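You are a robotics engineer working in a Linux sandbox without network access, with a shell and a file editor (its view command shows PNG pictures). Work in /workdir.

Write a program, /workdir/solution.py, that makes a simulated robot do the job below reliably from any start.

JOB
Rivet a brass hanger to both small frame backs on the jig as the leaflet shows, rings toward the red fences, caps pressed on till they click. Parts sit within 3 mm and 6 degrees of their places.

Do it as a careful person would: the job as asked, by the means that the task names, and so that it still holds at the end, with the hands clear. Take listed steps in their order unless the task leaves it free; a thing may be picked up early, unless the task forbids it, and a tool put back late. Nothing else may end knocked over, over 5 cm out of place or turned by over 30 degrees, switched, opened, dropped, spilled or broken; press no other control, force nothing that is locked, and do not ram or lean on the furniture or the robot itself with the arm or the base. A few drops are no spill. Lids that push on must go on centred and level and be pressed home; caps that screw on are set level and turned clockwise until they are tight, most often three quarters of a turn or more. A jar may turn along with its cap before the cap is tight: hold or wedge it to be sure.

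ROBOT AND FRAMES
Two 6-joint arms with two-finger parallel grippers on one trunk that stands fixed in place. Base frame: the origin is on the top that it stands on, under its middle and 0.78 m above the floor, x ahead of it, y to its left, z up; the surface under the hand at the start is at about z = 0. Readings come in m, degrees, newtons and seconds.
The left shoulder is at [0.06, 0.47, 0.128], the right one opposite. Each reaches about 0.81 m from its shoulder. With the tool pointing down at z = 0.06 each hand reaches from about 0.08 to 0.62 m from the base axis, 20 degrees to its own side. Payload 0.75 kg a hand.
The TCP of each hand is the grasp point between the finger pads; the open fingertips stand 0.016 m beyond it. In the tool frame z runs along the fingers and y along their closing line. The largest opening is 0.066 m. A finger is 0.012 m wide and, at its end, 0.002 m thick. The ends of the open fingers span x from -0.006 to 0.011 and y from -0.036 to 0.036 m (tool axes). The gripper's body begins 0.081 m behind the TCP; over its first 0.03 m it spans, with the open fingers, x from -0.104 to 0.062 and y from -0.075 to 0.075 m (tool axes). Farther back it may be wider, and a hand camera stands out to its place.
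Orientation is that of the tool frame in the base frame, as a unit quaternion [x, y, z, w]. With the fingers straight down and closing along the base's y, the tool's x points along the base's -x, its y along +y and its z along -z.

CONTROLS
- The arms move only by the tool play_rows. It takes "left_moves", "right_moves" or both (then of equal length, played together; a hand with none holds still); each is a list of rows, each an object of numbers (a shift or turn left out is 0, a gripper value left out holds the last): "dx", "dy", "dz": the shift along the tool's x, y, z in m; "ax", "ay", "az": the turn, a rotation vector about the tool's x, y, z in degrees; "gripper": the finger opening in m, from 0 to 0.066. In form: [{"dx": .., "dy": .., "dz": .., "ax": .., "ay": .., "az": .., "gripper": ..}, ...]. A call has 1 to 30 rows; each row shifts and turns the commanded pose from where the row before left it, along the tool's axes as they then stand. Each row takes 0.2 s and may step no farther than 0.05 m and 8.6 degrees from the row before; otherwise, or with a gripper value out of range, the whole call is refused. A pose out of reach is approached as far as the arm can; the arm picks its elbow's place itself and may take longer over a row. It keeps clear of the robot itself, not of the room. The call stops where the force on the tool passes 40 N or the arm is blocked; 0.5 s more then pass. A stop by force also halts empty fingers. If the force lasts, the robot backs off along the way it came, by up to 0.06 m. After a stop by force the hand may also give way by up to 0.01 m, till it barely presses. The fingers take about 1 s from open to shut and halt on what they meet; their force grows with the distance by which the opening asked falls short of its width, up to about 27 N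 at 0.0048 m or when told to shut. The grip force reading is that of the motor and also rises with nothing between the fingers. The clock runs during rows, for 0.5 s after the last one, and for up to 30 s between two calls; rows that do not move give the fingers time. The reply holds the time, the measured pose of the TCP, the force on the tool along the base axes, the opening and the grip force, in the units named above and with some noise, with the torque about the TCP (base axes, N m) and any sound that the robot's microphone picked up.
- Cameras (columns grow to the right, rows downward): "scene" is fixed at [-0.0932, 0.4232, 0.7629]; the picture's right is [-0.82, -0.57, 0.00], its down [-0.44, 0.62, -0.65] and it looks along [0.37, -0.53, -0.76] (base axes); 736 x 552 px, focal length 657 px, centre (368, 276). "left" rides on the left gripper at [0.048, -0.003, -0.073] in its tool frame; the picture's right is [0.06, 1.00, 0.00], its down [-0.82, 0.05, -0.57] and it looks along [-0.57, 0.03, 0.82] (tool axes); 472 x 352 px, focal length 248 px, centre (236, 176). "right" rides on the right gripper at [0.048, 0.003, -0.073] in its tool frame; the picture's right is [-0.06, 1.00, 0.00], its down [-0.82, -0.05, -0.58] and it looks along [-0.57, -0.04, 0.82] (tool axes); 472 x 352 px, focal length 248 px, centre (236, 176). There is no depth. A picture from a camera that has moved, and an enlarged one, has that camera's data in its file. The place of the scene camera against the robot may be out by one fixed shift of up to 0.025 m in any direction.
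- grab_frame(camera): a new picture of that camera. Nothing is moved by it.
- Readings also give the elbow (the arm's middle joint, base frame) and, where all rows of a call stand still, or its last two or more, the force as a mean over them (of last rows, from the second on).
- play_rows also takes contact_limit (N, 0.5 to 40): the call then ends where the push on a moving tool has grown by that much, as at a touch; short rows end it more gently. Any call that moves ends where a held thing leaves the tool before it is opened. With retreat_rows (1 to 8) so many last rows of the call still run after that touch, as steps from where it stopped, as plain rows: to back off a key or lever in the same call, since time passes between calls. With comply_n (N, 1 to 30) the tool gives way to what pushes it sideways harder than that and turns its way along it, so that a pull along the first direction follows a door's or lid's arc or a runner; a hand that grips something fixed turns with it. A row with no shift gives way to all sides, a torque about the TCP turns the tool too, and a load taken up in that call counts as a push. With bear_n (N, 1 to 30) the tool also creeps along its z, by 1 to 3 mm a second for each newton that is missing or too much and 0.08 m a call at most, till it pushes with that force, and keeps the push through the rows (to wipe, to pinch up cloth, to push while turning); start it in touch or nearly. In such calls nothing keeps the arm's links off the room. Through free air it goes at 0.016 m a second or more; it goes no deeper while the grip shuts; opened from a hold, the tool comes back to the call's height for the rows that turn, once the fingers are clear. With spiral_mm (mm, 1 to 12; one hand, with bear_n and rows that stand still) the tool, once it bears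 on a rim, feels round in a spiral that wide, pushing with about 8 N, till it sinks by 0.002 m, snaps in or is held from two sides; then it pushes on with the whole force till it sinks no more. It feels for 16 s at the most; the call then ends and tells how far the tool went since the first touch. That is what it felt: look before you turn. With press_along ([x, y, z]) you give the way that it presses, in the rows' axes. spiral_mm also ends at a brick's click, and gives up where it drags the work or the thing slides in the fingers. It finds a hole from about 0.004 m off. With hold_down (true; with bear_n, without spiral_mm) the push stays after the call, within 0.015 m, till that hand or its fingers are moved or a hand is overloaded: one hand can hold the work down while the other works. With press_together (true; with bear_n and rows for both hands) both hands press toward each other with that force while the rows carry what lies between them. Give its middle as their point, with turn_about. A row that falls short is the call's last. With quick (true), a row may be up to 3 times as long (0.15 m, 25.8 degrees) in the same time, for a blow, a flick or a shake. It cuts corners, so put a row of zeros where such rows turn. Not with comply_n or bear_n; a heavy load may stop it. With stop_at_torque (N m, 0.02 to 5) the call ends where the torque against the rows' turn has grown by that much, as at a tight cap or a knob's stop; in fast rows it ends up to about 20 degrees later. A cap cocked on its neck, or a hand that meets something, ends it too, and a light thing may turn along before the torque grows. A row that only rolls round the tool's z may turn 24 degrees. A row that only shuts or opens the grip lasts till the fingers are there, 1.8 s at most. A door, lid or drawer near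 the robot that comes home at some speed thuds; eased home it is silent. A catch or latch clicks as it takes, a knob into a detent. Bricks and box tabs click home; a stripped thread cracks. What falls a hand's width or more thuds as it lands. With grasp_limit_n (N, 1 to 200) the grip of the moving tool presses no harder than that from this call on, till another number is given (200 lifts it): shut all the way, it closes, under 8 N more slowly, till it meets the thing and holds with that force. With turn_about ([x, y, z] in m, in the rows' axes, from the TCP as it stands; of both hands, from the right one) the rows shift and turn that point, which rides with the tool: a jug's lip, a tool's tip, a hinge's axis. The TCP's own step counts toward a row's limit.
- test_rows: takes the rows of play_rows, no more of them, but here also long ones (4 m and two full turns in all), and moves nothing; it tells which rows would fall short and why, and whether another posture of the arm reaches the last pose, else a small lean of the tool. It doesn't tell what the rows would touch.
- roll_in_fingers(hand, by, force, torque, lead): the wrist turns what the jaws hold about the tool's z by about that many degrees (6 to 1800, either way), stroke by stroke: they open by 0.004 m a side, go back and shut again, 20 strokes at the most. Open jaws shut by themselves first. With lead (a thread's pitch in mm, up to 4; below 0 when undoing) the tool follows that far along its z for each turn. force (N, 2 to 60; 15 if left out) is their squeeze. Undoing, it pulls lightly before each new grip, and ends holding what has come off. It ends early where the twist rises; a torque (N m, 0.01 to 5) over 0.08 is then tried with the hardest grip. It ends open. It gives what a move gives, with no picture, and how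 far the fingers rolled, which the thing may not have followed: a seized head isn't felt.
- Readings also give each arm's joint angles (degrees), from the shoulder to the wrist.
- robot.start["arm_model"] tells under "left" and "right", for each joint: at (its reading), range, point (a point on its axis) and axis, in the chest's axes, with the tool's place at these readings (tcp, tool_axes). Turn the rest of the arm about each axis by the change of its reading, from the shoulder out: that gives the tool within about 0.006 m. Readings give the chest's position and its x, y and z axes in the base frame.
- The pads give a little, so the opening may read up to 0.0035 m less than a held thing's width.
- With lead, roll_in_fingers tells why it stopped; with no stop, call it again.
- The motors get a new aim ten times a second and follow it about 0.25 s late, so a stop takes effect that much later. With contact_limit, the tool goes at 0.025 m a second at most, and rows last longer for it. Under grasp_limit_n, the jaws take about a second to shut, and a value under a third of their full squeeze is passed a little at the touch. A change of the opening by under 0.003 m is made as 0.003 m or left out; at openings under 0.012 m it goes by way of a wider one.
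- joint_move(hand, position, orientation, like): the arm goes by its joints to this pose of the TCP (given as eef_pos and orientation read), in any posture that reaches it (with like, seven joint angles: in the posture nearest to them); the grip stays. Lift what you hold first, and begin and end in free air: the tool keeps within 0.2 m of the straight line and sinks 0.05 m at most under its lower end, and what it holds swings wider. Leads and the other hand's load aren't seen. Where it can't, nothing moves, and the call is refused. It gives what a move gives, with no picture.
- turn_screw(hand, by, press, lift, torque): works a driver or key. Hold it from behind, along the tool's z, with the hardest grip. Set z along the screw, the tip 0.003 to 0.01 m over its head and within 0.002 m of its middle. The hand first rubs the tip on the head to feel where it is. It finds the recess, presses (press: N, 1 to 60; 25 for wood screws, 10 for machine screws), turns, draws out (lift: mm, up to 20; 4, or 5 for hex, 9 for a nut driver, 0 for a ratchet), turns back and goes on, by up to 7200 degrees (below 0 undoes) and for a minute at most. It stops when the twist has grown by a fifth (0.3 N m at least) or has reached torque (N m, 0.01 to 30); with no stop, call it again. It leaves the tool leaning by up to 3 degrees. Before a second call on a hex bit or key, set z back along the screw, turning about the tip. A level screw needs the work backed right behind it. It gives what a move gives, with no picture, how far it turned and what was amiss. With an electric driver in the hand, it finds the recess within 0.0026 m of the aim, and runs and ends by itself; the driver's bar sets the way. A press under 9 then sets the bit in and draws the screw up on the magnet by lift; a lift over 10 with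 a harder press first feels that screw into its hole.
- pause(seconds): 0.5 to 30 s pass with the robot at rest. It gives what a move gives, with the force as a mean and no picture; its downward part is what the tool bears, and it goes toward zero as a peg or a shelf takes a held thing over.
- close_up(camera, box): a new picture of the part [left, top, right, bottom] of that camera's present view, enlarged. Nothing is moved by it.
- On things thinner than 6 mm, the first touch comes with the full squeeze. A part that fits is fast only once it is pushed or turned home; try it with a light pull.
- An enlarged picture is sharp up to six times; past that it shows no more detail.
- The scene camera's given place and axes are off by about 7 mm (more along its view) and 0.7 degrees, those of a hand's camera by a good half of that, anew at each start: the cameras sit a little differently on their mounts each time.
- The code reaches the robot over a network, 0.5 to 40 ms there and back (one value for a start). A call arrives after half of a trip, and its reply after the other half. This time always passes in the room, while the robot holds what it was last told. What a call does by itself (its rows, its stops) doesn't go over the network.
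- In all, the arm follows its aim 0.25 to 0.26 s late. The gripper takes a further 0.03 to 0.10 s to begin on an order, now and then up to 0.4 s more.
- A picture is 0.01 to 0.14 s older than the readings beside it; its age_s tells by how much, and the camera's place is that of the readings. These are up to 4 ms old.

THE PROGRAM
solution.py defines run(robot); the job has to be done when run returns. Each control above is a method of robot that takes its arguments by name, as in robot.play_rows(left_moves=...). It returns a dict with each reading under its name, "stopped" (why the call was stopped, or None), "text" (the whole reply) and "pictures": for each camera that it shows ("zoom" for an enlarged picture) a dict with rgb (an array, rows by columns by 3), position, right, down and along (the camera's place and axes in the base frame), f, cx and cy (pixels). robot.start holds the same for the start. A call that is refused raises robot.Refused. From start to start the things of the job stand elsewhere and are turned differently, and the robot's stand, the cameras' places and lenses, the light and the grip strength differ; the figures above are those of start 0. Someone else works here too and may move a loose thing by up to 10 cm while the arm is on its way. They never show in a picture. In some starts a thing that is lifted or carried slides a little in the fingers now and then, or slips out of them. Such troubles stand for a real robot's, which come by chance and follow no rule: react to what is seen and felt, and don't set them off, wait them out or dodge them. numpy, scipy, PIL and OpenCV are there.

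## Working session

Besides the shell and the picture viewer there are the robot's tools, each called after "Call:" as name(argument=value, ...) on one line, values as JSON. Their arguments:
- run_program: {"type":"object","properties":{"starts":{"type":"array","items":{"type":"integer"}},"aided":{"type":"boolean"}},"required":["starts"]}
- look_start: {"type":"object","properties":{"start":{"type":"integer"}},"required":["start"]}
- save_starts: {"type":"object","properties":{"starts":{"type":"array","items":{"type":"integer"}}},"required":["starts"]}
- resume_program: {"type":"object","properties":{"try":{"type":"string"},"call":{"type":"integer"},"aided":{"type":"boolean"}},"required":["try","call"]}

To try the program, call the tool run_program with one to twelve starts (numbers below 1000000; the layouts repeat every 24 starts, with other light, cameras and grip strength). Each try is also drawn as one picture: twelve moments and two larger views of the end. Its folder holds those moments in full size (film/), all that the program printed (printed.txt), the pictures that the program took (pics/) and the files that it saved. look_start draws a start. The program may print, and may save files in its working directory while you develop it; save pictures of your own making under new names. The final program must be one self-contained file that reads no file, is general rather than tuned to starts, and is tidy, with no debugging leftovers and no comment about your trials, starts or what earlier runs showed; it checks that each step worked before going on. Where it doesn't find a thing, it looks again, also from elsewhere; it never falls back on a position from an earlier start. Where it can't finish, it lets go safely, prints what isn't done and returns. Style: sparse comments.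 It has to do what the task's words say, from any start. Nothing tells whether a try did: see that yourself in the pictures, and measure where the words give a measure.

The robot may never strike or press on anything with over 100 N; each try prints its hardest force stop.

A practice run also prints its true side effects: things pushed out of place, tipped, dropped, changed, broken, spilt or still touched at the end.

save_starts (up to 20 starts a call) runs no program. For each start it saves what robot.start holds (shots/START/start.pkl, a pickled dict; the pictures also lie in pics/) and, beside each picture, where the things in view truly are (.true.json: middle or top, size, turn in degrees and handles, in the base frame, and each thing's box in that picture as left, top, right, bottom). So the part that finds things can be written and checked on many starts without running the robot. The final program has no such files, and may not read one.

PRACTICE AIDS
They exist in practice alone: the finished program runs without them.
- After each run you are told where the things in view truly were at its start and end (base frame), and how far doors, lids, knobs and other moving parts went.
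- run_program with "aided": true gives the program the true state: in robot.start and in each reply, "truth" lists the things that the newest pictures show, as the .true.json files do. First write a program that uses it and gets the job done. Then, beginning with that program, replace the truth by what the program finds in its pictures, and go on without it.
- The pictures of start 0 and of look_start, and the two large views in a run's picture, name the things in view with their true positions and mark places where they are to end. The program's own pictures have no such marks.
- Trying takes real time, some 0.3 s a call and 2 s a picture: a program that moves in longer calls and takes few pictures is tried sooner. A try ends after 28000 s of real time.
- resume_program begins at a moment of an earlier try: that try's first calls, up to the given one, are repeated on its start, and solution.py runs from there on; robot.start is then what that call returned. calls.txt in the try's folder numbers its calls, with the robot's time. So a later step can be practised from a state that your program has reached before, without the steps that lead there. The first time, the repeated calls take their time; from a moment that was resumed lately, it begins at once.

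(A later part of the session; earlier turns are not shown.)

Call:
run_program(starts=[360,361,362,363,364,365,366,367,368,369,370,371])

```text
start 360: the program ran to its end; ended at 1038 s after 536 calls; force stops 0; side effects: none; picture: runs/048_start360/film.png
truly, at the start (base frame, m): press rivet middle [0.117, 0.177, 0.005], turned 89.0 degrees; small frame back middle [0.285, 0.145, 0.05], turned -90.0 degrees; brass hanger middle [0.284, 0.242, 0.027], turned -90.0 degrees; press rivet middle [0.184, -0.428, 0.005], turned 1.0 degrees; small frame back middle [0.285, -0.265, 0.05], turned 90.0 degrees; brass hanger middle [0.283, -0.362, 0.027], turned -90.0 degrees; rivet cap middle [0.355, 0.085, 0.017], turned -70.0 degrees; riveting jig middle [0.285, -0.06, 0.035], turned -90.0 degrees; mortar crumb middle [0.437, 0.209, -0.004], turned -90.0 degrees; riveting board middle [0.285, -0.06, 0.024], turned -90.0 degrees; rubber stamp middle [0.21, 0.34, 0.039], turned -75.0 degrees; tile shard middle [0.512, 0.117, -0.004], turned -90.0 degrees; riveting leaflet middle [0.54, -0.16, 0.133], turned -90.0 degrees; tile shard middle [0.391, 0.403, -0.004], turned -90.0 degrees; mortar lump middle [0.397, 0.474, 0.004], turned -90.0 degrees; mortar lump middle [0.538, 0.439, 0.011], turned -90.0 degrees
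truly, at the end (base frame, m): small frame back middle [0.284, 0.004, 0.05], turned -90.0 degrees; brass hanger middle [0.341, 0.003, 0.054], turned -92.0 degrees; small frame back middle [0.284, -0.123, 0.05], turned -90.0 degrees; brass hanger middle [0.341, -0.124, 0.054], turned -90.0 degrees; rivet cap middle [0.324, 0.004, 0.058], turned -40.0 degrees; rivet cap middle [0.324, -0.124, 0.058], turned 115.0 degrees; rubber stamp middle [0.21, 0.34, 0.039], turned -75.0 degrees; ink pad middle [0.24, 0.49, 0.008], turned -90.0 degrees; tile shard middle [0.391, 0.403, -0.004], turned -90.0 degrees; mortar lump middle [0.397, 0.474, 0.004], turned -90.0 degrees; split rivet middle [0.414, -0.516, 0.014], turned -159.0 degrees; mortar lump middle [0.445, 0.409, -0.002], turned -90.0 degrees; wooden caddy middle [0.48, -0.523, 0.033], turned -66.0 degrees; picture hanger ring middle [0.506, -0.457, 0.02], turned to 26.2 degrees (shut 0.0, open 100.0); picture hanger middle [0.519, -0.46, 0.017], turned -90.0 degrees; wire spool middle [0.459, -0.592, 0.015], turned -70.0 degrees
truly, parts that move: picture hanger ring turns from 0 (shut) to 100 (open) degrees: 26.2 at the start, 26.2 to 26.2 on the way, 26.2 at the end

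start 361: the program ran to its end; ended at 974 s after 536 calls; force stops 0; side effects: none; picture: runs/048_start361/film.png
truly, at the start (base frame, m): press rivet middle [0.339, 0.313, 0.007], turned -129.0 degrees; small frame back middle [0.285, 0.145, 0.05], turned -90.0 degrees; brass hanger middle [0.284, 0.242, 0.027], turned -90.0 degrees; press rivet middle [0.162, -0.315, 0.019], turned 125.0 degrees; small frame back middle [0.285, -0.265, 0.05], turned 90.0 degrees; brass hanger middle [0.283, -0.362, 0.027], turned -90.0 degrees; rivet cap middle [0.442, 0.225, -0.002], turned 89.0 degrees; riveting jig middle [0.285, -0.06, 0.035], turned -90.0 degrees; riveting board middle [0.285, -0.06, 0.024], turned -90.0 degrees; riveting leaflet middle [0.54, -0.16, 0.133], turned -90.0 degrees; rubber stamp middle [0.21, 0.34, 0.039], turned -75.0 degrees; tile shard middle [0.512, 0.117, -0.004], turned -90.0 degrees; tile shard middle [0.391, 0.403, -0.004], turned -90.0 degrees; mortar crumb middle [0.437, 0.202, -0.004], turned -101.0 degrees; mortar lump middle [0.397, 0.474, 0.004], turned -90.0 degrees; ink pad middle [0.24, 0.49, 0.008], turned -90.0 degrees
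truly, at the end (base frame, m): small frame back middle [0.284, 0.003, 0.05], turned -89.0 degrees; brass hanger middle [0.341, 0.004, 0.054], turned -90.0 degrees; small frame back middle [0.284, -0.123, 0.05], turned -91.0 degrees; brass hanger middle [0.341, -0.125, 0.054], turned -92.0 degrees; rivet cap middle [0.324, 0.004, 0.058], turned 85.0 degrees; rivet cap middle [0.325, -0.125, 0.058], turned -100.0 degrees; rubber stamp middle [0.21, 0.34, 0.039], turned -75.0 degrees; wooden caddy middle [0.48, -0.523, 0.033], turned -66.0 degrees; picture hanger middle [0.519, -0.46, 0.017], turned -90.0 degrees; picture hanger middle [0.525, -0.48, 0.01], turned -138.0 degrees; wood offcut middle [0.501, -0.564, 0.014], turned -78.0 degrees; pencil stub middle [0.537, -0.582, 0.01], turned 119.0 degrees; riveting leaflet middle [0.54, -0.16, 0.133], turned -90.0 degrees; riveting jig middle [0.285, -0.06, 0.035], turned -90.0 degrees; riveting board middle [0.285, -0.06, 0.024], turned -90.0 degrees; picture hanger middle [0.61, -0.425, 0.002], turned -150.0 degrees

start 362: the program ran to its end; ended at 901 s after 532 calls; force stops 0; side effects: none; picture: runs/048_start362/film.png
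truly, at the start (base frame, m): press rivet middle [0.309, 0.083, 0.019], turned 169.0 degrees; small frame back middle [0.285, 0.145, 0.05], turned -90.0 degrees; brass hanger middle [0.284, 0.242, 0.027], turned -90.0 degrees; press rivet middle [0.173, -0.232, 0.019], turned -21.0 degrees; small frame back middle [0.285, -0.265, 0.05], turned 90.0 degrees; brass hanger middle [0.283, -0.362, 0.027], turned -90.0 degrees; rivet cap middle [0.4, 0.096, 0.017], turned 156.0 degrees; rivet cap middle [0.393, -0.232, 0.017], turned -161.0 degrees; riveting jig middle [0.285, -0.06, 0.035], turned -90.0 degrees; riveting board middle [0.285, -0.06, 0.024], turned -90.0 degrees; mortar crumb middle [0.437, 0.209, -0.004], turned -90.0 degrees; riveting leaflet middle [0.54, -0.16, 0.133], turned -90.0 degrees; tile shard middle [0.391, 0.403, -0.004], turned -90.0 degrees; tile shard middle [0.512, 0.117, -0.004], turned -90.0 degrees; mortar lump middle [0.445, 0.409, -0.002], turned -90.0 degrees; mortar lump middle [0.397, 0.474, 0.004], turned -90.0 degrees
truly, at the end (base frame, m): small frame back middle [0.284, 0.004, 0.05], turned -90.0 degrees; brass hanger middle [0.341, 0.004, 0.054], turned -91.0 degrees; small frame back middle [0.284, -0.123, 0.05], turned -90.0 degrees; brass hanger middle [0.341, -0.124, 0.054], turned -90.0 degrees; rivet cap middle [0.324, 0.004, 0.058], turned 141.0 degrees; rivet cap middle [0.325, -0.123, 0.058], turned -133.0 degrees; tile shard middle [0.391, 0.403, -0.004], turned -90.0 degrees; wooden caddy middle [0.48, -0.523, 0.033], turned -66.0 degrees; picture hanger middle [0.519, -0.46, 0.017], turned -90.0 degrees; wire spool middle [0.459, -0.592, 0.015], turned -70.0 degrees; picture hanger middle [0.525, -0.48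, 0.01], turned -138.0 degrees; mortar crumb middle [0.437, 0.209, -0.004], turned -90.0 degrees; wood offcut middle [0.501, -0.564, 0.014], turned -78.0 degrees; pencil stub middle [0.537, -0.582, 0.01], turned 119.0 degrees; riveting leaflet middle [0.54, -0.16, 0.133], turned -90.0 degrees; riveting jig middle [0.285, -0.06, 0.035], turned -90.0 degrees

start 363: the program ran to its end; ended at 952 s after 520 calls; force stops 0; side effects: none; picture: runs/048_start363/film.png
truly, at the start (base frame, m): press rivet middle [0.176, 0.218, 0.019], turned 78.0 degrees; small frame back middle [0.285, 0.145, 0.05], turned -90.0 degrees; brass hanger middle [0.284, 0.242, 0.027], turned -90.0 degrees; press rivet middle [0.208, -0.418, 0.007], turned -84.0 degrees; small frame back middle [0.285, -0.265, 0.05], turned 90.0 degrees; brass hanger middle [0.284, -0.362, 0.027], turned -90.0 degrees; rivet cap middle [0.454, 0.124, 0.0], turned 76.0 degrees; rivet cap middle [0.403, -0.273, 0.017], turned 106.0 degrees; riveting jig middle [0.285, -0.06, 0.035], turned -90.0 degrees; riveting board middle [0.285, -0.06, 0.024], turned -90.0 degrees; rubber stamp middle [0.21, 0.34, 0.039], turned -75.0 degrees; riveting leaflet middle [0.54, -0.16, 0.133], turned -90.0 degrees; mortar crumb middle [0.437, 0.209, -0.004], turned -90.0 degrees; tile shard middle [0.391, 0.403, -0.004], turned -90.0 degrees; tile shard middle [0.512, 0.118, -0.004], turned -90.0 degrees; mortar lump middle [0.397, 0.474, 0.004], turned -90.0 degrees
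truly, at the end (base frame, m): small frame back middle [0.284, 0.004, 0.05], turned -90.0 degrees; brass hanger middle [0.341, 0.005, 0.054], turned -90.0 degrees; small frame back middle [0.285, -0.123, 0.05], turned -90.0 degrees; brass hanger middle [0.342, -0.124, 0.054], turned -90.0 degrees; rivet cap middle [0.324, 0.004, 0.058], turned 159.0 degrees; rivet cap middle [0.325, -0.124, 0.058], turned 124.0 degrees; rubber stamp middle [0.21, 0.34, 0.039], turned -75.0 degrees; ink pad middle [0.24, 0.49, 0.008], turned -90.0 degrees; tile shard middle [0.391, 0.403, -0.004], turned -90.0 degrees; mortar lump middle [0.397, 0.474, 0.004], turned -90.0 degrees; split rivet middle [0.4, -0.492, 0.015], turned 66.0 degrees; split rivet middle [0.407, -0.475, 0.012], turned -97.0 degrees; split rivet middle [0.403, -0.5, 0.012], turned -124.0 degrees; split rivet middle [0.418, -0.485, 0.012], turned -136.0 degrees; split rivet middle [0.422, -0.497, 0.014], turned 159.0 degrees; split rivet middle [0.414, -0.516, 0.014], turned -159.0 degrees
truly, parts that move: picture hanger ring turns from 0 (shut) to 100 (open) degrees: 26.2 at the start, 26.2 to 26.2 on the way, 26.2 at the end
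the cap is no longer where it was

start 364: the program ran to its end; ended at 894 s after 488 calls; force stops 0; side effects: none; picture: runs/048_start364/film.png
truly, at the start (base frame, m): press rivet middle [0.149, 0.245, 0.019], turned -111.0 degrees; small frame back middle [0.285, 0.145, 0.05], turned -90.0 degrees; brass hanger middle [0.284, 0.242, 0.027], turned -90.0 degrees; small frame back middle [0.285, -0.265, 0.05], turned 90.0 degrees; brass hanger middle [0.283, -0.362, 0.027], turned -90.0 degrees; rivet cap middle [0.416, -0.029, 0.017], turned -6.0 degrees; rivet cap middle [0.412, -0.253, 0.017], turned -10.0 degrees; riveting jig middle [0.285, -0.06, 0.035], turned -90.0 degrees; riveting board middle [0.285, -0.06, 0.024], turned -90.0 degrees; mortar crumb middle [0.437, 0.209, -0.004], turned -90.0 degrees; rubber stamp middle [0.21, 0.34, 0.039], turned -75.0 degrees; tile shard middle [0.512, 0.117, -0.004], turned -90.0 degrees; riveting leaflet middle [0.54, -0.16, 0.133], turned -90.0 degrees; tile shard middle [0.391, 0.403, -0.004], turned -90.0 degrees; mortar lump middle [0.445, 0.409, -0.002], turned -90.0 degrees; mortar lump middle [0.397, 0.474, 0.004], turned -90.0 degrees
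truly, at the end (base frame, m): small frame back middle [0.285, 0.003, 0.05], turned -90.0 degrees; brass hanger middle [0.341, 0.003, 0.054], turned -90.0 degrees; small frame back middle [0.285, -0.124, 0.05], turned -90.0 degrees; brass hanger middle [0.342, -0.125, 0.054], turned -91.0 degrees; rivet cap middle [0.325, 0.003, 0.058], turned -126.0 degrees; rivet cap middle [0.325, -0.124, 0.058], turned -98.0 degrees; ink pad middle [0.24, 0.49, 0.008], turned -90.0 degrees; tile shard middle [0.391, 0.403, -0.004], turned -90.0 degrees; mortar lump middle [0.397, 0.474, 0.004], turned -90.0 degrees; mortar lump middle [0.445, 0.409, -0.002], turned -90.0 degrees; wooden caddy middle [0.48, -0.523, 0.033], turned -66.0 degrees; picture hanger middle [0.519, -0.46, 0.017], turned -90.0 degrees; mortar lump middle [0.538, 0.439, 0.011], turned -90.0 degrees; wood offcut middle [0.501, -0.564, 0.014], turned -78.0 degrees; tile shard middle [0.523, 0.534, -0.004], turned -90.0 degrees; pencil stub middle [0.537, -0.582, 0.01], turned 119.0 degrees
truly, parts that move: picture hanger ring turns from 0 (shut) to 100 (open) degrees: 29.6 at the start, 29.6 to 29.6 on the way, 29.6 at the end

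start 365: the program ran to its end; ended at 861 s after 484 calls; force stops 0; side effects: none; picture: runs/048_start365/film.png
truly, at the start (base frame, m): press rivet middle [0.2, 0.205, 0.019], turned -170.0 degrees; small frame back middle [0.285, 0.145, 0.05], turned -90.0 degrees; brass hanger middle [0.284, 0.242, 0.027], turned -90.0 degrees; press rivet middle [0.135, -0.163, 0.007], turned 107.0 degrees; small frame back middle [0.285, -0.265, 0.05], turned 90.0 degrees; brass hanger middle [0.283, -0.362, 0.027], turned -90.0 degrees; rivet cap middle [0.395, 0.147, 0.017], turned 37.0 degrees; rivet cap middle [0.395, -0.305, 0.017], turned -115.0 degrees; riveting jig middle [0.285, -0.06, 0.035], turned -90.0 degrees; mortar crumb middle [0.401, 0.315, -0.005], turned -90.0 degrees; mortar crumb middle [0.437, 0.209, -0.004], turned -90.0 degrees; riveting board middle [0.285, -0.06, 0.024], turned -90.0 degrees; tile shard middle [0.391, 0.403, -0.004], turned -90.0 degrees; riveting leaflet middle [0.54, -0.16, 0.133], turned -90.0 degrees; mortar lump middle [0.445, 0.409, -0.002], turned -90.0 degrees; rubber stamp middle [0.21, 0.34, 0.039], turned -75.0 degrees
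truly, at the end (base frame, m): small frame back middle [0.285, 0.002, 0.05], turned -89.0 degrees; brass hanger middle [0.341, 0.002, 0.054], turned -91.0 degrees; small frame back middle [0.284, -0.125, 0.05], turned -90.0 degrees; brass hanger middle [0.341, -0.124, 0.054], turned -90.0 degrees; rivet cap middle [0.325, 0.003, 0.058], turned 22.0 degrees; rivet cap middle [0.324, -0.124, 0.058], turned -100.0 degrees; rubber stamp middle [0.21, 0.34, 0.039], turned -75.0 degrees; ink pad middle [0.24, 0.49, 0.008], turned -90.0 degrees; tile shard middle [0.391, 0.403, -0.004], turned -90.0 degrees; mortar lump middle [0.445, 0.409, -0.002], turned -90.0 degrees; wooden caddy middle [0.48, -0.523, 0.033], turned -66.0 degrees; picture hanger middle [0.519, -0.46, 0.017], turned -90.0 degrees; picture hanger middle [0.525, -0.48, 0.01], turned -138.0 degrees; wood offcut middle [0.501, -0.564, 0.014], turned -78.0 degrees; pencil stub middle [0.537, -0.582, 0.01], turned 119.0 degrees; riveting leaflet middle [0.54, -0.16, 0.133], turned -90.0 degrees

start 366: the program ran to its end; ended at 1043 s after 573 calls; force stops 0; side effects: none; picture: runs/048_start366/film.png
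truly, at the start (base frame, m): press rivet middle [0.283, 0.3, 0.005], turned 92.0 degrees; small frame back middle [0.285, 0.145, 0.05], turned -90.0 degrees; brass hanger middle [0.284, 0.242, 0.027], turned -90.0 degrees; small frame back middle [0.285, -0.265, 0.05], turned 90.0 degrees; brass hanger middle [0.283, -0.362, 0.027], turned -90.0 degrees; rivet cap middle [0.39, 0.143, 0.017], turned 68.0 degrees; rivet cap middle [0.401, -0.299, 0.017], turned 128.0 degrees; riveting jig middle [0.285, -0.06, 0.035], turned -90.0 degrees; riveting board middle [0.285, -0.06, 0.024], turned -90.0 degrees; riveting leaflet middle [0.54, -0.16, 0.133], turned -90.0 degrees; rubber stamp middle [0.21, 0.34, 0.039], turned -75.0 degrees; tile shard middle [0.512, 0.117, -0.004], turned -90.0 degrees; mortar crumb middle [0.437, 0.209, -0.004], turned -90.0 degrees; tile shard middle [0.391, 0.403, -0.004], turned -90.0 degrees; ink pad middle [0.24, 0.49, 0.008], turned -90.0 degrees; mortar lump middle [0.445, 0.409, -0.002], turned -90.0 degrees
truly, at the end (base frame, m): small frame back middle [0.284, 0.003, 0.05], turned -89.0 degrees; brass hanger middle [0.34, 0.005, 0.054], turned -89.0 degrees; small frame back middle [0.285, -0.123, 0.05], turned -90.0 degrees; brass hanger middle [0.342, -0.123, 0.054], turned -89.0 degrees; rivet cap middle [0.324, 0.004, 0.058], turned 56.0 degrees; rivet cap middle [0.325, -0.123, 0.058], turned 114.0 degrees; rubber stamp middle [0.21, 0.34, 0.039], turned -75.0 degrees; ink pad middle [0.24, 0.49, 0.008], turned -90.0 degrees; tile shard middle [0.391, 0.403, -0.004], turned -90.0 degrees; mortar lump middle [0.397, 0.474, 0.004], turned -90.0 degrees; wooden caddy middle [0.48, -0.523, 0.033], turned -66.0 degrees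; picture hanger middle [0.519, -0.46, 0.017], turned -90.0 degrees; wire spool middle [0.459, -0.592, 0.015], turned -70.0 degrees; picture hanger middle [0.525, -0.48, 0.01], turned -138.0 degrees; mortar lump middle [0.538, 0.439, 0.011], turned -90.0 degrees; wood offcut middle [0.501, -0.564, 0.014], turned -78.0 degrees

start 367: the program ran to its end; ended at 978 s after 511 calls; force stops 0; side effects: none; picture: runs/048_start367/film.png
truly, at the start (base frame, m): press rivet middle [0.197, 0.021, 0.019], turned 74.0 degrees; small frame back middle [0.335, 0.145, 0.05], turned -90.0 degrees; brass hanger middle [0.334, 0.242, 0.027], turned -90.0 degrees; press rivet middle [0.201, -0.099, 0.019], turned -51.0 degrees; small frame back middle [0.335, -0.265, 0.05], turned 90.0 degrees; brass hanger middle [0.333, -0.362, 0.027], turned -90.0 degrees; rivet cap middle [0.405, -0.208, 0.017], turned 82.0 degrees; riveting jig middle [0.335, -0.06, 0.035], turned -90.0 degrees; riveting board middle [0.335, -0.06, 0.024], turned -90.0 degrees; rubber stamp middle [0.26, 0.34, 0.039], turned -75.0 degrees; mortar crumb middle [0.487, 0.209, -0.004], turned -90.0 degrees; riveting leaflet middle [0.59, -0.16, 0.133], turned -90.0 degrees; tile shard middle [0.441, 0.403, -0.004], turned -90.0 degrees; tile shard middle [0.562, 0.117, -0.004], turned -90.0 degrees; mortar lump middle [0.447, 0.474, 0.004], turned -90.0 degrees; ink pad middle [0.29, 0.49, 0.008], turned -90.0 degrees
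truly, at the end (base frame, m): small frame back middle [0.335, 0.004, 0.05], turned -90.0 degrees; brass hanger middle [0.391, 0.005, 0.054], turned -89.0 degrees; small frame back middle [0.334, -0.123, 0.05], turned -90.0 degrees; brass hanger middle [0.391, -0.123, 0.054], turned -89.0 degrees; rivet cap middle [0.375, 0.004, 0.058], turned -164.0 degrees; rivet cap middle [0.374, -0.124, 0.058], turned 52.0 degrees; wooden caddy middle [0.53, -0.523, 0.033], turned -66.0 degrees; wire spool middle [0.509, -0.592, 0.015], turned -70.0 degrees; picture hanger middle [0.569, -0.46, 0.017], turned -90.0 degrees; wood offcut middle [0.551, -0.564, 0.014], turned -78.0 degrees; riveting jig middle [0.335, -0.06, 0.035], turned -90.0 degrees; pencil stub middle [0.587, -0.582, 0.01], turned 119.0 degrees; riveting board middle [0.335, -0.06, 0.024], turned -90.0 degrees; riveting leaflet middle [0.59, -0.16, 0.133], turned -90.0 degrees

start 368: the program ran to its end; ended at 899 s after 509 calls; force stops 0; side effects: none; picture: runs/048_start368/film.png
truly, at the start (base frame, m): press rivet middle [0.149, 0.204, 0.019], turned 95.0 degrees; small frame back middle [0.285, 0.145, 0.05], turned -90.0 degrees; brass hanger middle [0.284, 0.242, 0.027], turned -90.0 degrees; press rivet middle [0.151, -0.068, 0.019], turned 25.0 degrees; small frame back middle [0.285, -0.265, 0.05], turned 90.0 degrees; brass hanger middle [0.283, -0.362, 0.027], turned -90.0 degrees; rivet cap middle [0.434, 0.151, 0.005], turned 130.0 degrees; rivet cap middle [0.402, -0.327, 0.017], turned -118.0 degrees; riveting jig middle [0.285, -0.06, 0.035], turned -90.0 degrees; riveting board middle [0.285, -0.06, 0.024], turned -90.0 degrees; mortar crumb middle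 [0.437, 0.209, -0.004], turned -90.0 degrees; riveting leaflet middle [0.54, -0.16, 0.133], turned -90.0 degrees; rubber stamp middle [0.21, 0.34, 0.039], turned -75.0 degrees; tile shard middle [0.512, 0.117, -0.004], turned -90.0 degrees; tile shard middle [0.391, 0.403, -0.004], turned -90.0 degrees; mortar lump middle [0.445, 0.409, -0.002], turned -90.0 degrees
truly, at the end (base frame, m): small frame back middle [0.284, 0.003, 0.05], turned -89.0 degrees; brass hanger middle [0.341, 0.004, 0.054], turned -90.0 degrees; small frame back middle [0.285, -0.123, 0.05], turned -90.0 degrees; brass hanger middle [0.341, -0.124, 0.054], turned -90.0 degrees; rivet cap middle [0.324, 0.004, 0.058], turned -110.0 degrees; rivet cap middle [0.324, -0.124, 0.058], turned -118.0 degrees; rubber stamp middle [0.21, 0.34, 0.039], turned -75.0 degrees; tile shard middle [0.391, 0.403, -0.004], turned -90.0 degrees; wooden caddy middle [0.48, -0.523, 0.033], turned -66.0 degrees; picture hanger middle [0.519, -0.46, 0.017], turned -90.0 degrees; picture hanger middle [0.525, -0.48, 0.01], turned -138.0 degrees; wood offcut middle [0.501, -0.564, 0.014], turned -78.0 degrees; pencil stub middle [0.537, -0.582, 0.01], turned 119.0 degrees; riveting leaflet middle [0.54, -0.16, 0.133], turned -90.0 degrees; riveting jig middle [0.285, -0.06, 0.035], turned -90.0 degrees; picture hanger middle [0.613, -0.411, 0.002], turned -133.0 degrees
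the cap is no longer where it was

start 369: the program ran to its end; ended at 995 s after 510 calls; force stops 0; side effects: none; picture: runs/048_start369/film.png
truly, at the start (base frame, m): press rivet middle [0.372, 0.306, 0.005], turned 63.0 degrees; small frame back middle [0.335, 0.145, 0.05], turned -90.0 degrees; brass hanger middle [0.334, 0.242, 0.027], turned -90.0 degrees; press rivet middle [0.283, -0.432, 0.007], turned 12.0 degrees; small frame back middle [0.335, -0.265, 0.05], turned 90.0 degrees; brass hanger middle [0.333, -0.362, 0.027], turned -90.0 degrees; rivet cap middle [0.456, 0.198, 0.017], turned -79.0 degrees; rivet cap middle [0.467, -0.282, 0.017], turned -5.0 degrees; riveting jig middle [0.335, -0.06, 0.035], turned -90.0 degrees; riveting board middle [0.335, -0.06, 0.024], turned -90.0 degrees; rubber stamp middle [0.26, 0.34, 0.039], turned -75.0 degrees; mortar crumb middle [0.487, 0.209, -0.004], turned -90.0 degrees; riveting leaflet middle [0.59, -0.16, 0.133], turned -90.0 degrees; tile shard middle [0.441, 0.403, -0.004], turned -90.0 degrees; tile shard middle [0.562, 0.117, -0.004], turned -90.0 degrees; mortar lump middle [0.495, 0.409, -0.002], turned -90.0 degrees
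truly, at the end (base frame, m): small frame back middle [0.335, 0.004, 0.05], turned -91.0 degrees; brass hanger middle [0.392, 0.003, 0.054], turned -91.0 degrees; small frame back middle [0.334, -0.123, 0.05], turned -91.0 degrees; brass hanger middle [0.391, -0.124, 0.054], turned -90.0 degrees; rivet cap middle [0.374, 0.004, 0.058], turned -90.0 degrees; rivet cap middle [0.375, -0.124, 0.058], turned -112.0 degrees; rubber stamp middle [0.26, 0.34, 0.039], turned -75.0 degrees; ink pad middle [0.29, 0.49, 0.008], turned -90.0 degrees; tile shard middle [0.441, 0.403, -0.004], turned -90.0 degrees; mortar lump middle [0.447, 0.474, 0.004], turned -90.0 degrees; mortar lump middle [0.495, 0.409, -0.002], turned -90.0 degrees; wooden caddy middle [0.53, -0.523, 0.033], turned -66.0 degrees; picture hanger middle [0.55, -0.447, 0.013], turned 147.0 degrees; wire spool middle [0.509, -0.592, 0.015], turned -70.0 degrees; picture hanger middle [0.569, -0.46, 0.017], turned -90.0 degrees; nail punch middle [0.553, -0.529, 0.012], turned 25.0 degrees

start 370: the program ran to its end; ended at 802 s after 462 calls; force stops 0; side effects: none; picture: runs/048_start370/film.png
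truly, at the start (base frame, m): press rivet middle [0.343, 0.24, 0.019], turned -6.0 degrees; small frame back middle [0.285, 0.145, 0.05], turned -90.0 degrees; brass hanger middle [0.284, 0.242, 0.027], turned -90.0 degrees; press rivet middle [0.146, -0.091, 0.019], turned 131.0 degrees; small frame back middle [0.285, -0.265, 0.05], turned 90.0 degrees; brass hanger middle [0.284, -0.362, 0.027], turned -90.0 degrees; rivet cap middle [0.382, 0.206, 0.017], turned 50.0 degrees; rivet cap middle [0.37, -0.362, 0.017], turned -90.0 degrees; mortar crumb middle [0.401, 0.315, -0.005], turned -90.0 degrees; riveting jig middle [0.285, -0.06, 0.035], turned -90.0 degrees; tile shard middle [0.391, 0.403, -0.004], turned -90.0 degrees; mortar lump middle [0.445, 0.409, -0.002], turned -90.0 degrees; riveting board middle [0.285, -0.06, 0.024], turned -90.0 degrees; mortar crumb middle [0.437, 0.209, -0.004], turned -90.0 degrees; mortar lump middle [0.397, 0.474, 0.004], turned -90.0 degrees; mortar lump middle [0.538, 0.439, 0.011], turned -90.0 degrees
truly, at the end (base frame, m): small frame back middle [0.284, 0.003, 0.05], turned -89.0 degrees; brass hanger middle [0.341, 0.004, 0.054], turned -90.0 degrees; small frame back middle [0.285, -0.123, 0.05], turned -91.0 degrees; brass hanger middle [0.342, -0.125, 0.054], turned -91.0 degrees; rivet cap middle [0.324, 0.004, 0.058], turned 36.0 degrees; rivet cap middle [0.326, -0.124, 0.058], turned -45.0 degrees; rubber stamp middle [0.21, 0.34, 0.039], turned -75.0 degrees; wooden caddy middle [0.48, -0.523, 0.033], turned -65.0 degrees; picture hanger middle [0.519, -0.459, 0.017], turned -90.0 degrees; picture hanger middle [0.525, -0.48, 0.01], turned -138.0 degrees; wood offcut middle [0.501, -0.564, 0.014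], turned -78.0 degrees; pencil stub middle [0.538, -0.582, 0.01], turned 119.0 degrees; riveting leaflet middle [0.54, -0.16, 0.133], turned -90.0 degrees; riveting jig middle [0.285, -0.06, 0.035], turned -90.0 degrees; riveting board middle [0.285, -0.06, 0.024], turned -90.0 degrees; picture hanger middle [0.615, -0.42, 0.002], turned -145.0 degrees

start 371: the program ran to its end; ended at 1139 s after 587 calls; force stops 0; side effects: none; picture: runs/048_start371/film.png
truly, at the start (base frame, m): small frame back middle [0.285, 0.145, 0.05], turned -90.0 degrees; brass hanger middle [0.284, 0.242, 0.027], turned -90.0 degrees; press rivet middle [0.186, -0.269, 0.019], turned 96.0 degrees; small frame back middle [0.285, -0.265, 0.05], turned 90.0 degrees; brass hanger middle [0.284, -0.362, 0.027], turned -90.0 degrees; rivet cap middle [0.44, 0.263, -0.002], turned 116.0 degrees; rivet cap middle [0.351, -0.204, 0.017], turned -102.0 degrees; riveting jig middle [0.285, -0.06, 0.035], turned -90.0 degrees; riveting board middle [0.285, -0.06, 0.024], turned -90.0 degrees; rubber stamp middle [0.21, 0.34, 0.039], turned -75.0 degrees; riveting leaflet middle [0.54, -0.16, 0.133], turned -90.0 degrees; mortar crumb middle [0.437, 0.209, -0.004], turned -90.0 degrees; tile shard middle [0.512, 0.118, -0.004], turned -90.0 degrees; tile shard middle [0.391, 0.403, -0.004], turned -90.0 degrees; mortar lump middle [0.445, 0.409, -0.002], turned -90.0 degrees; ink pad middle [0.24, 0.49, 0.008], turned -90.0 degrees
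truly, at the end (base frame, m): small frame back middle [0.285, 0.004, 0.05], turned -90.0 degrees; brass hanger middle [0.341, 0.003, 0.054], turned -90.0 degrees; small frame back middle [0.285, -0.124, 0.05], turned -91.0 degrees; brass hanger middle [0.341, -0.124, 0.054], turned -91.0 degrees; rivet cap middle [0.325, 0.003, 0.058], turned -3.0 degrees; rivet cap middle [0.324, -0.124, 0.058], turned -134.0 degrees; rubber stamp middle [0.21, 0.34, 0.039], turned -75.0 degrees; ink pad middle [0.24, 0.49, 0.008], turned -90.0 degrees; tile shard middle [0.391, 0.403, -0.004], turned -90.0 degrees; mortar lump middle [0.397, 0.474, 0.004], turned -90.0 degrees; mortar lump middle [0.445, 0.409, -0.002], turned -90.0 degrees; wooden caddy middle [0.48, -0.523, 0.033], turned -65.0 degrees; picture hanger middle [0.5, -0.447, 0.013], turned 147.0 degrees; picture hanger middle [0.519, -0.459, 0.017], turned -90.0 degrees; wire spool middle [0.459, -0.591, 0.015], turned -70.0 degrees; nail punch middle [0.503, -0.529, 0.012], turned 26.0 degrees
```

View /workdir/runs/048_start371/film.png

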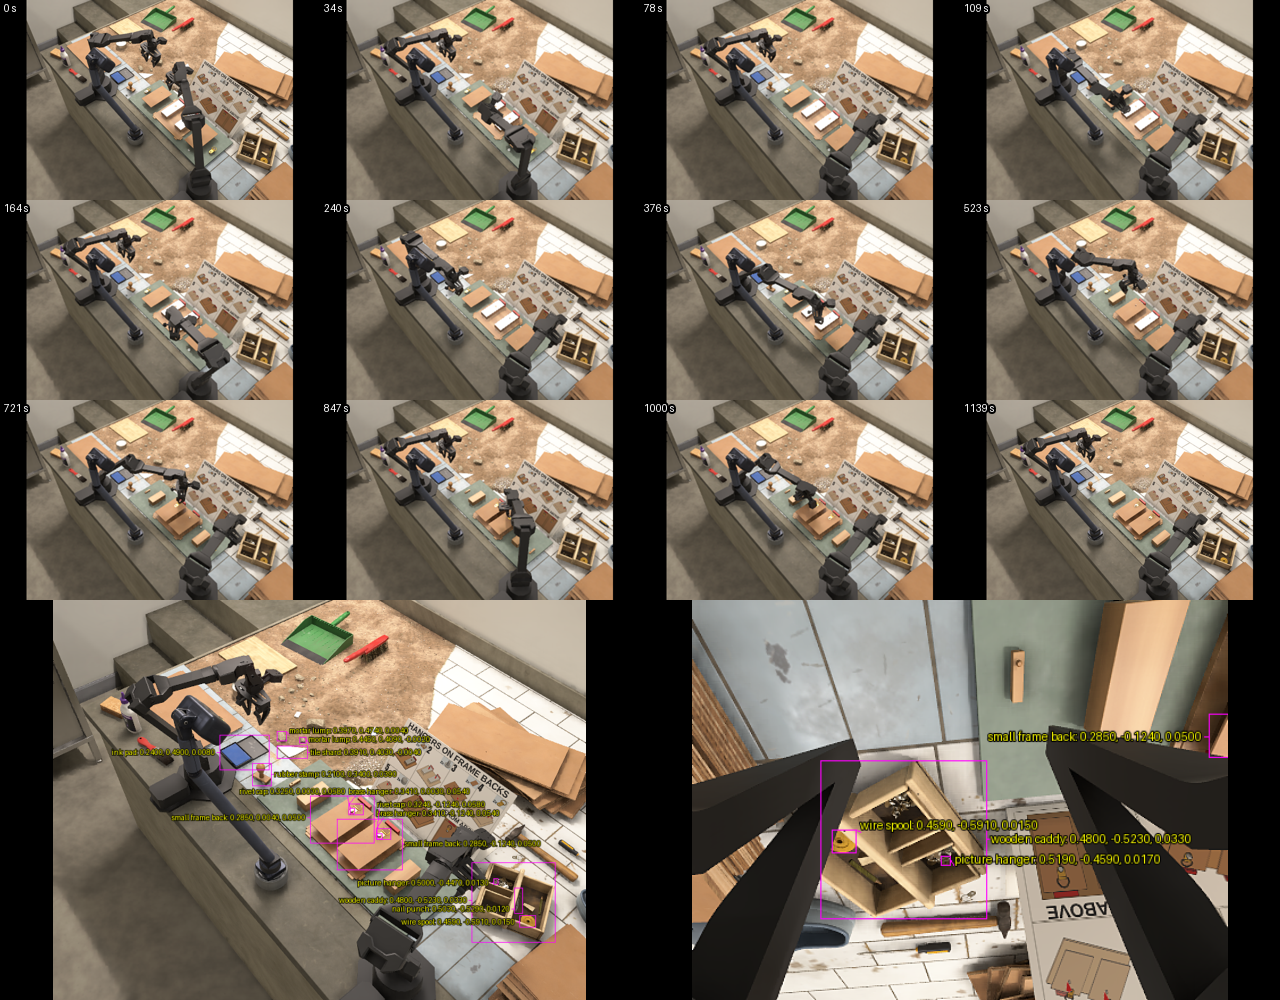

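```bash
cd /workdir && for s in $(seq 360 371); do echo "== $s: $(cat runs/048_start$s/printed.txt | tr '\n' '|' | cut -c1-200)"; done; ls runs/048_start363; cmp solution.py tools/final_048.py && echo same
```

```text
== 360: 
== 361: 
== 362: 
== 363: the cap is no longer where it was|
== 364: 
== 365: 
== 366: 
== 367: 
== 368: the cap is no longer where it was|
== 369: 
== 370: 
== 371: 
calls.txt
film
film.png
pics
printed.txt
solution.py
same
```

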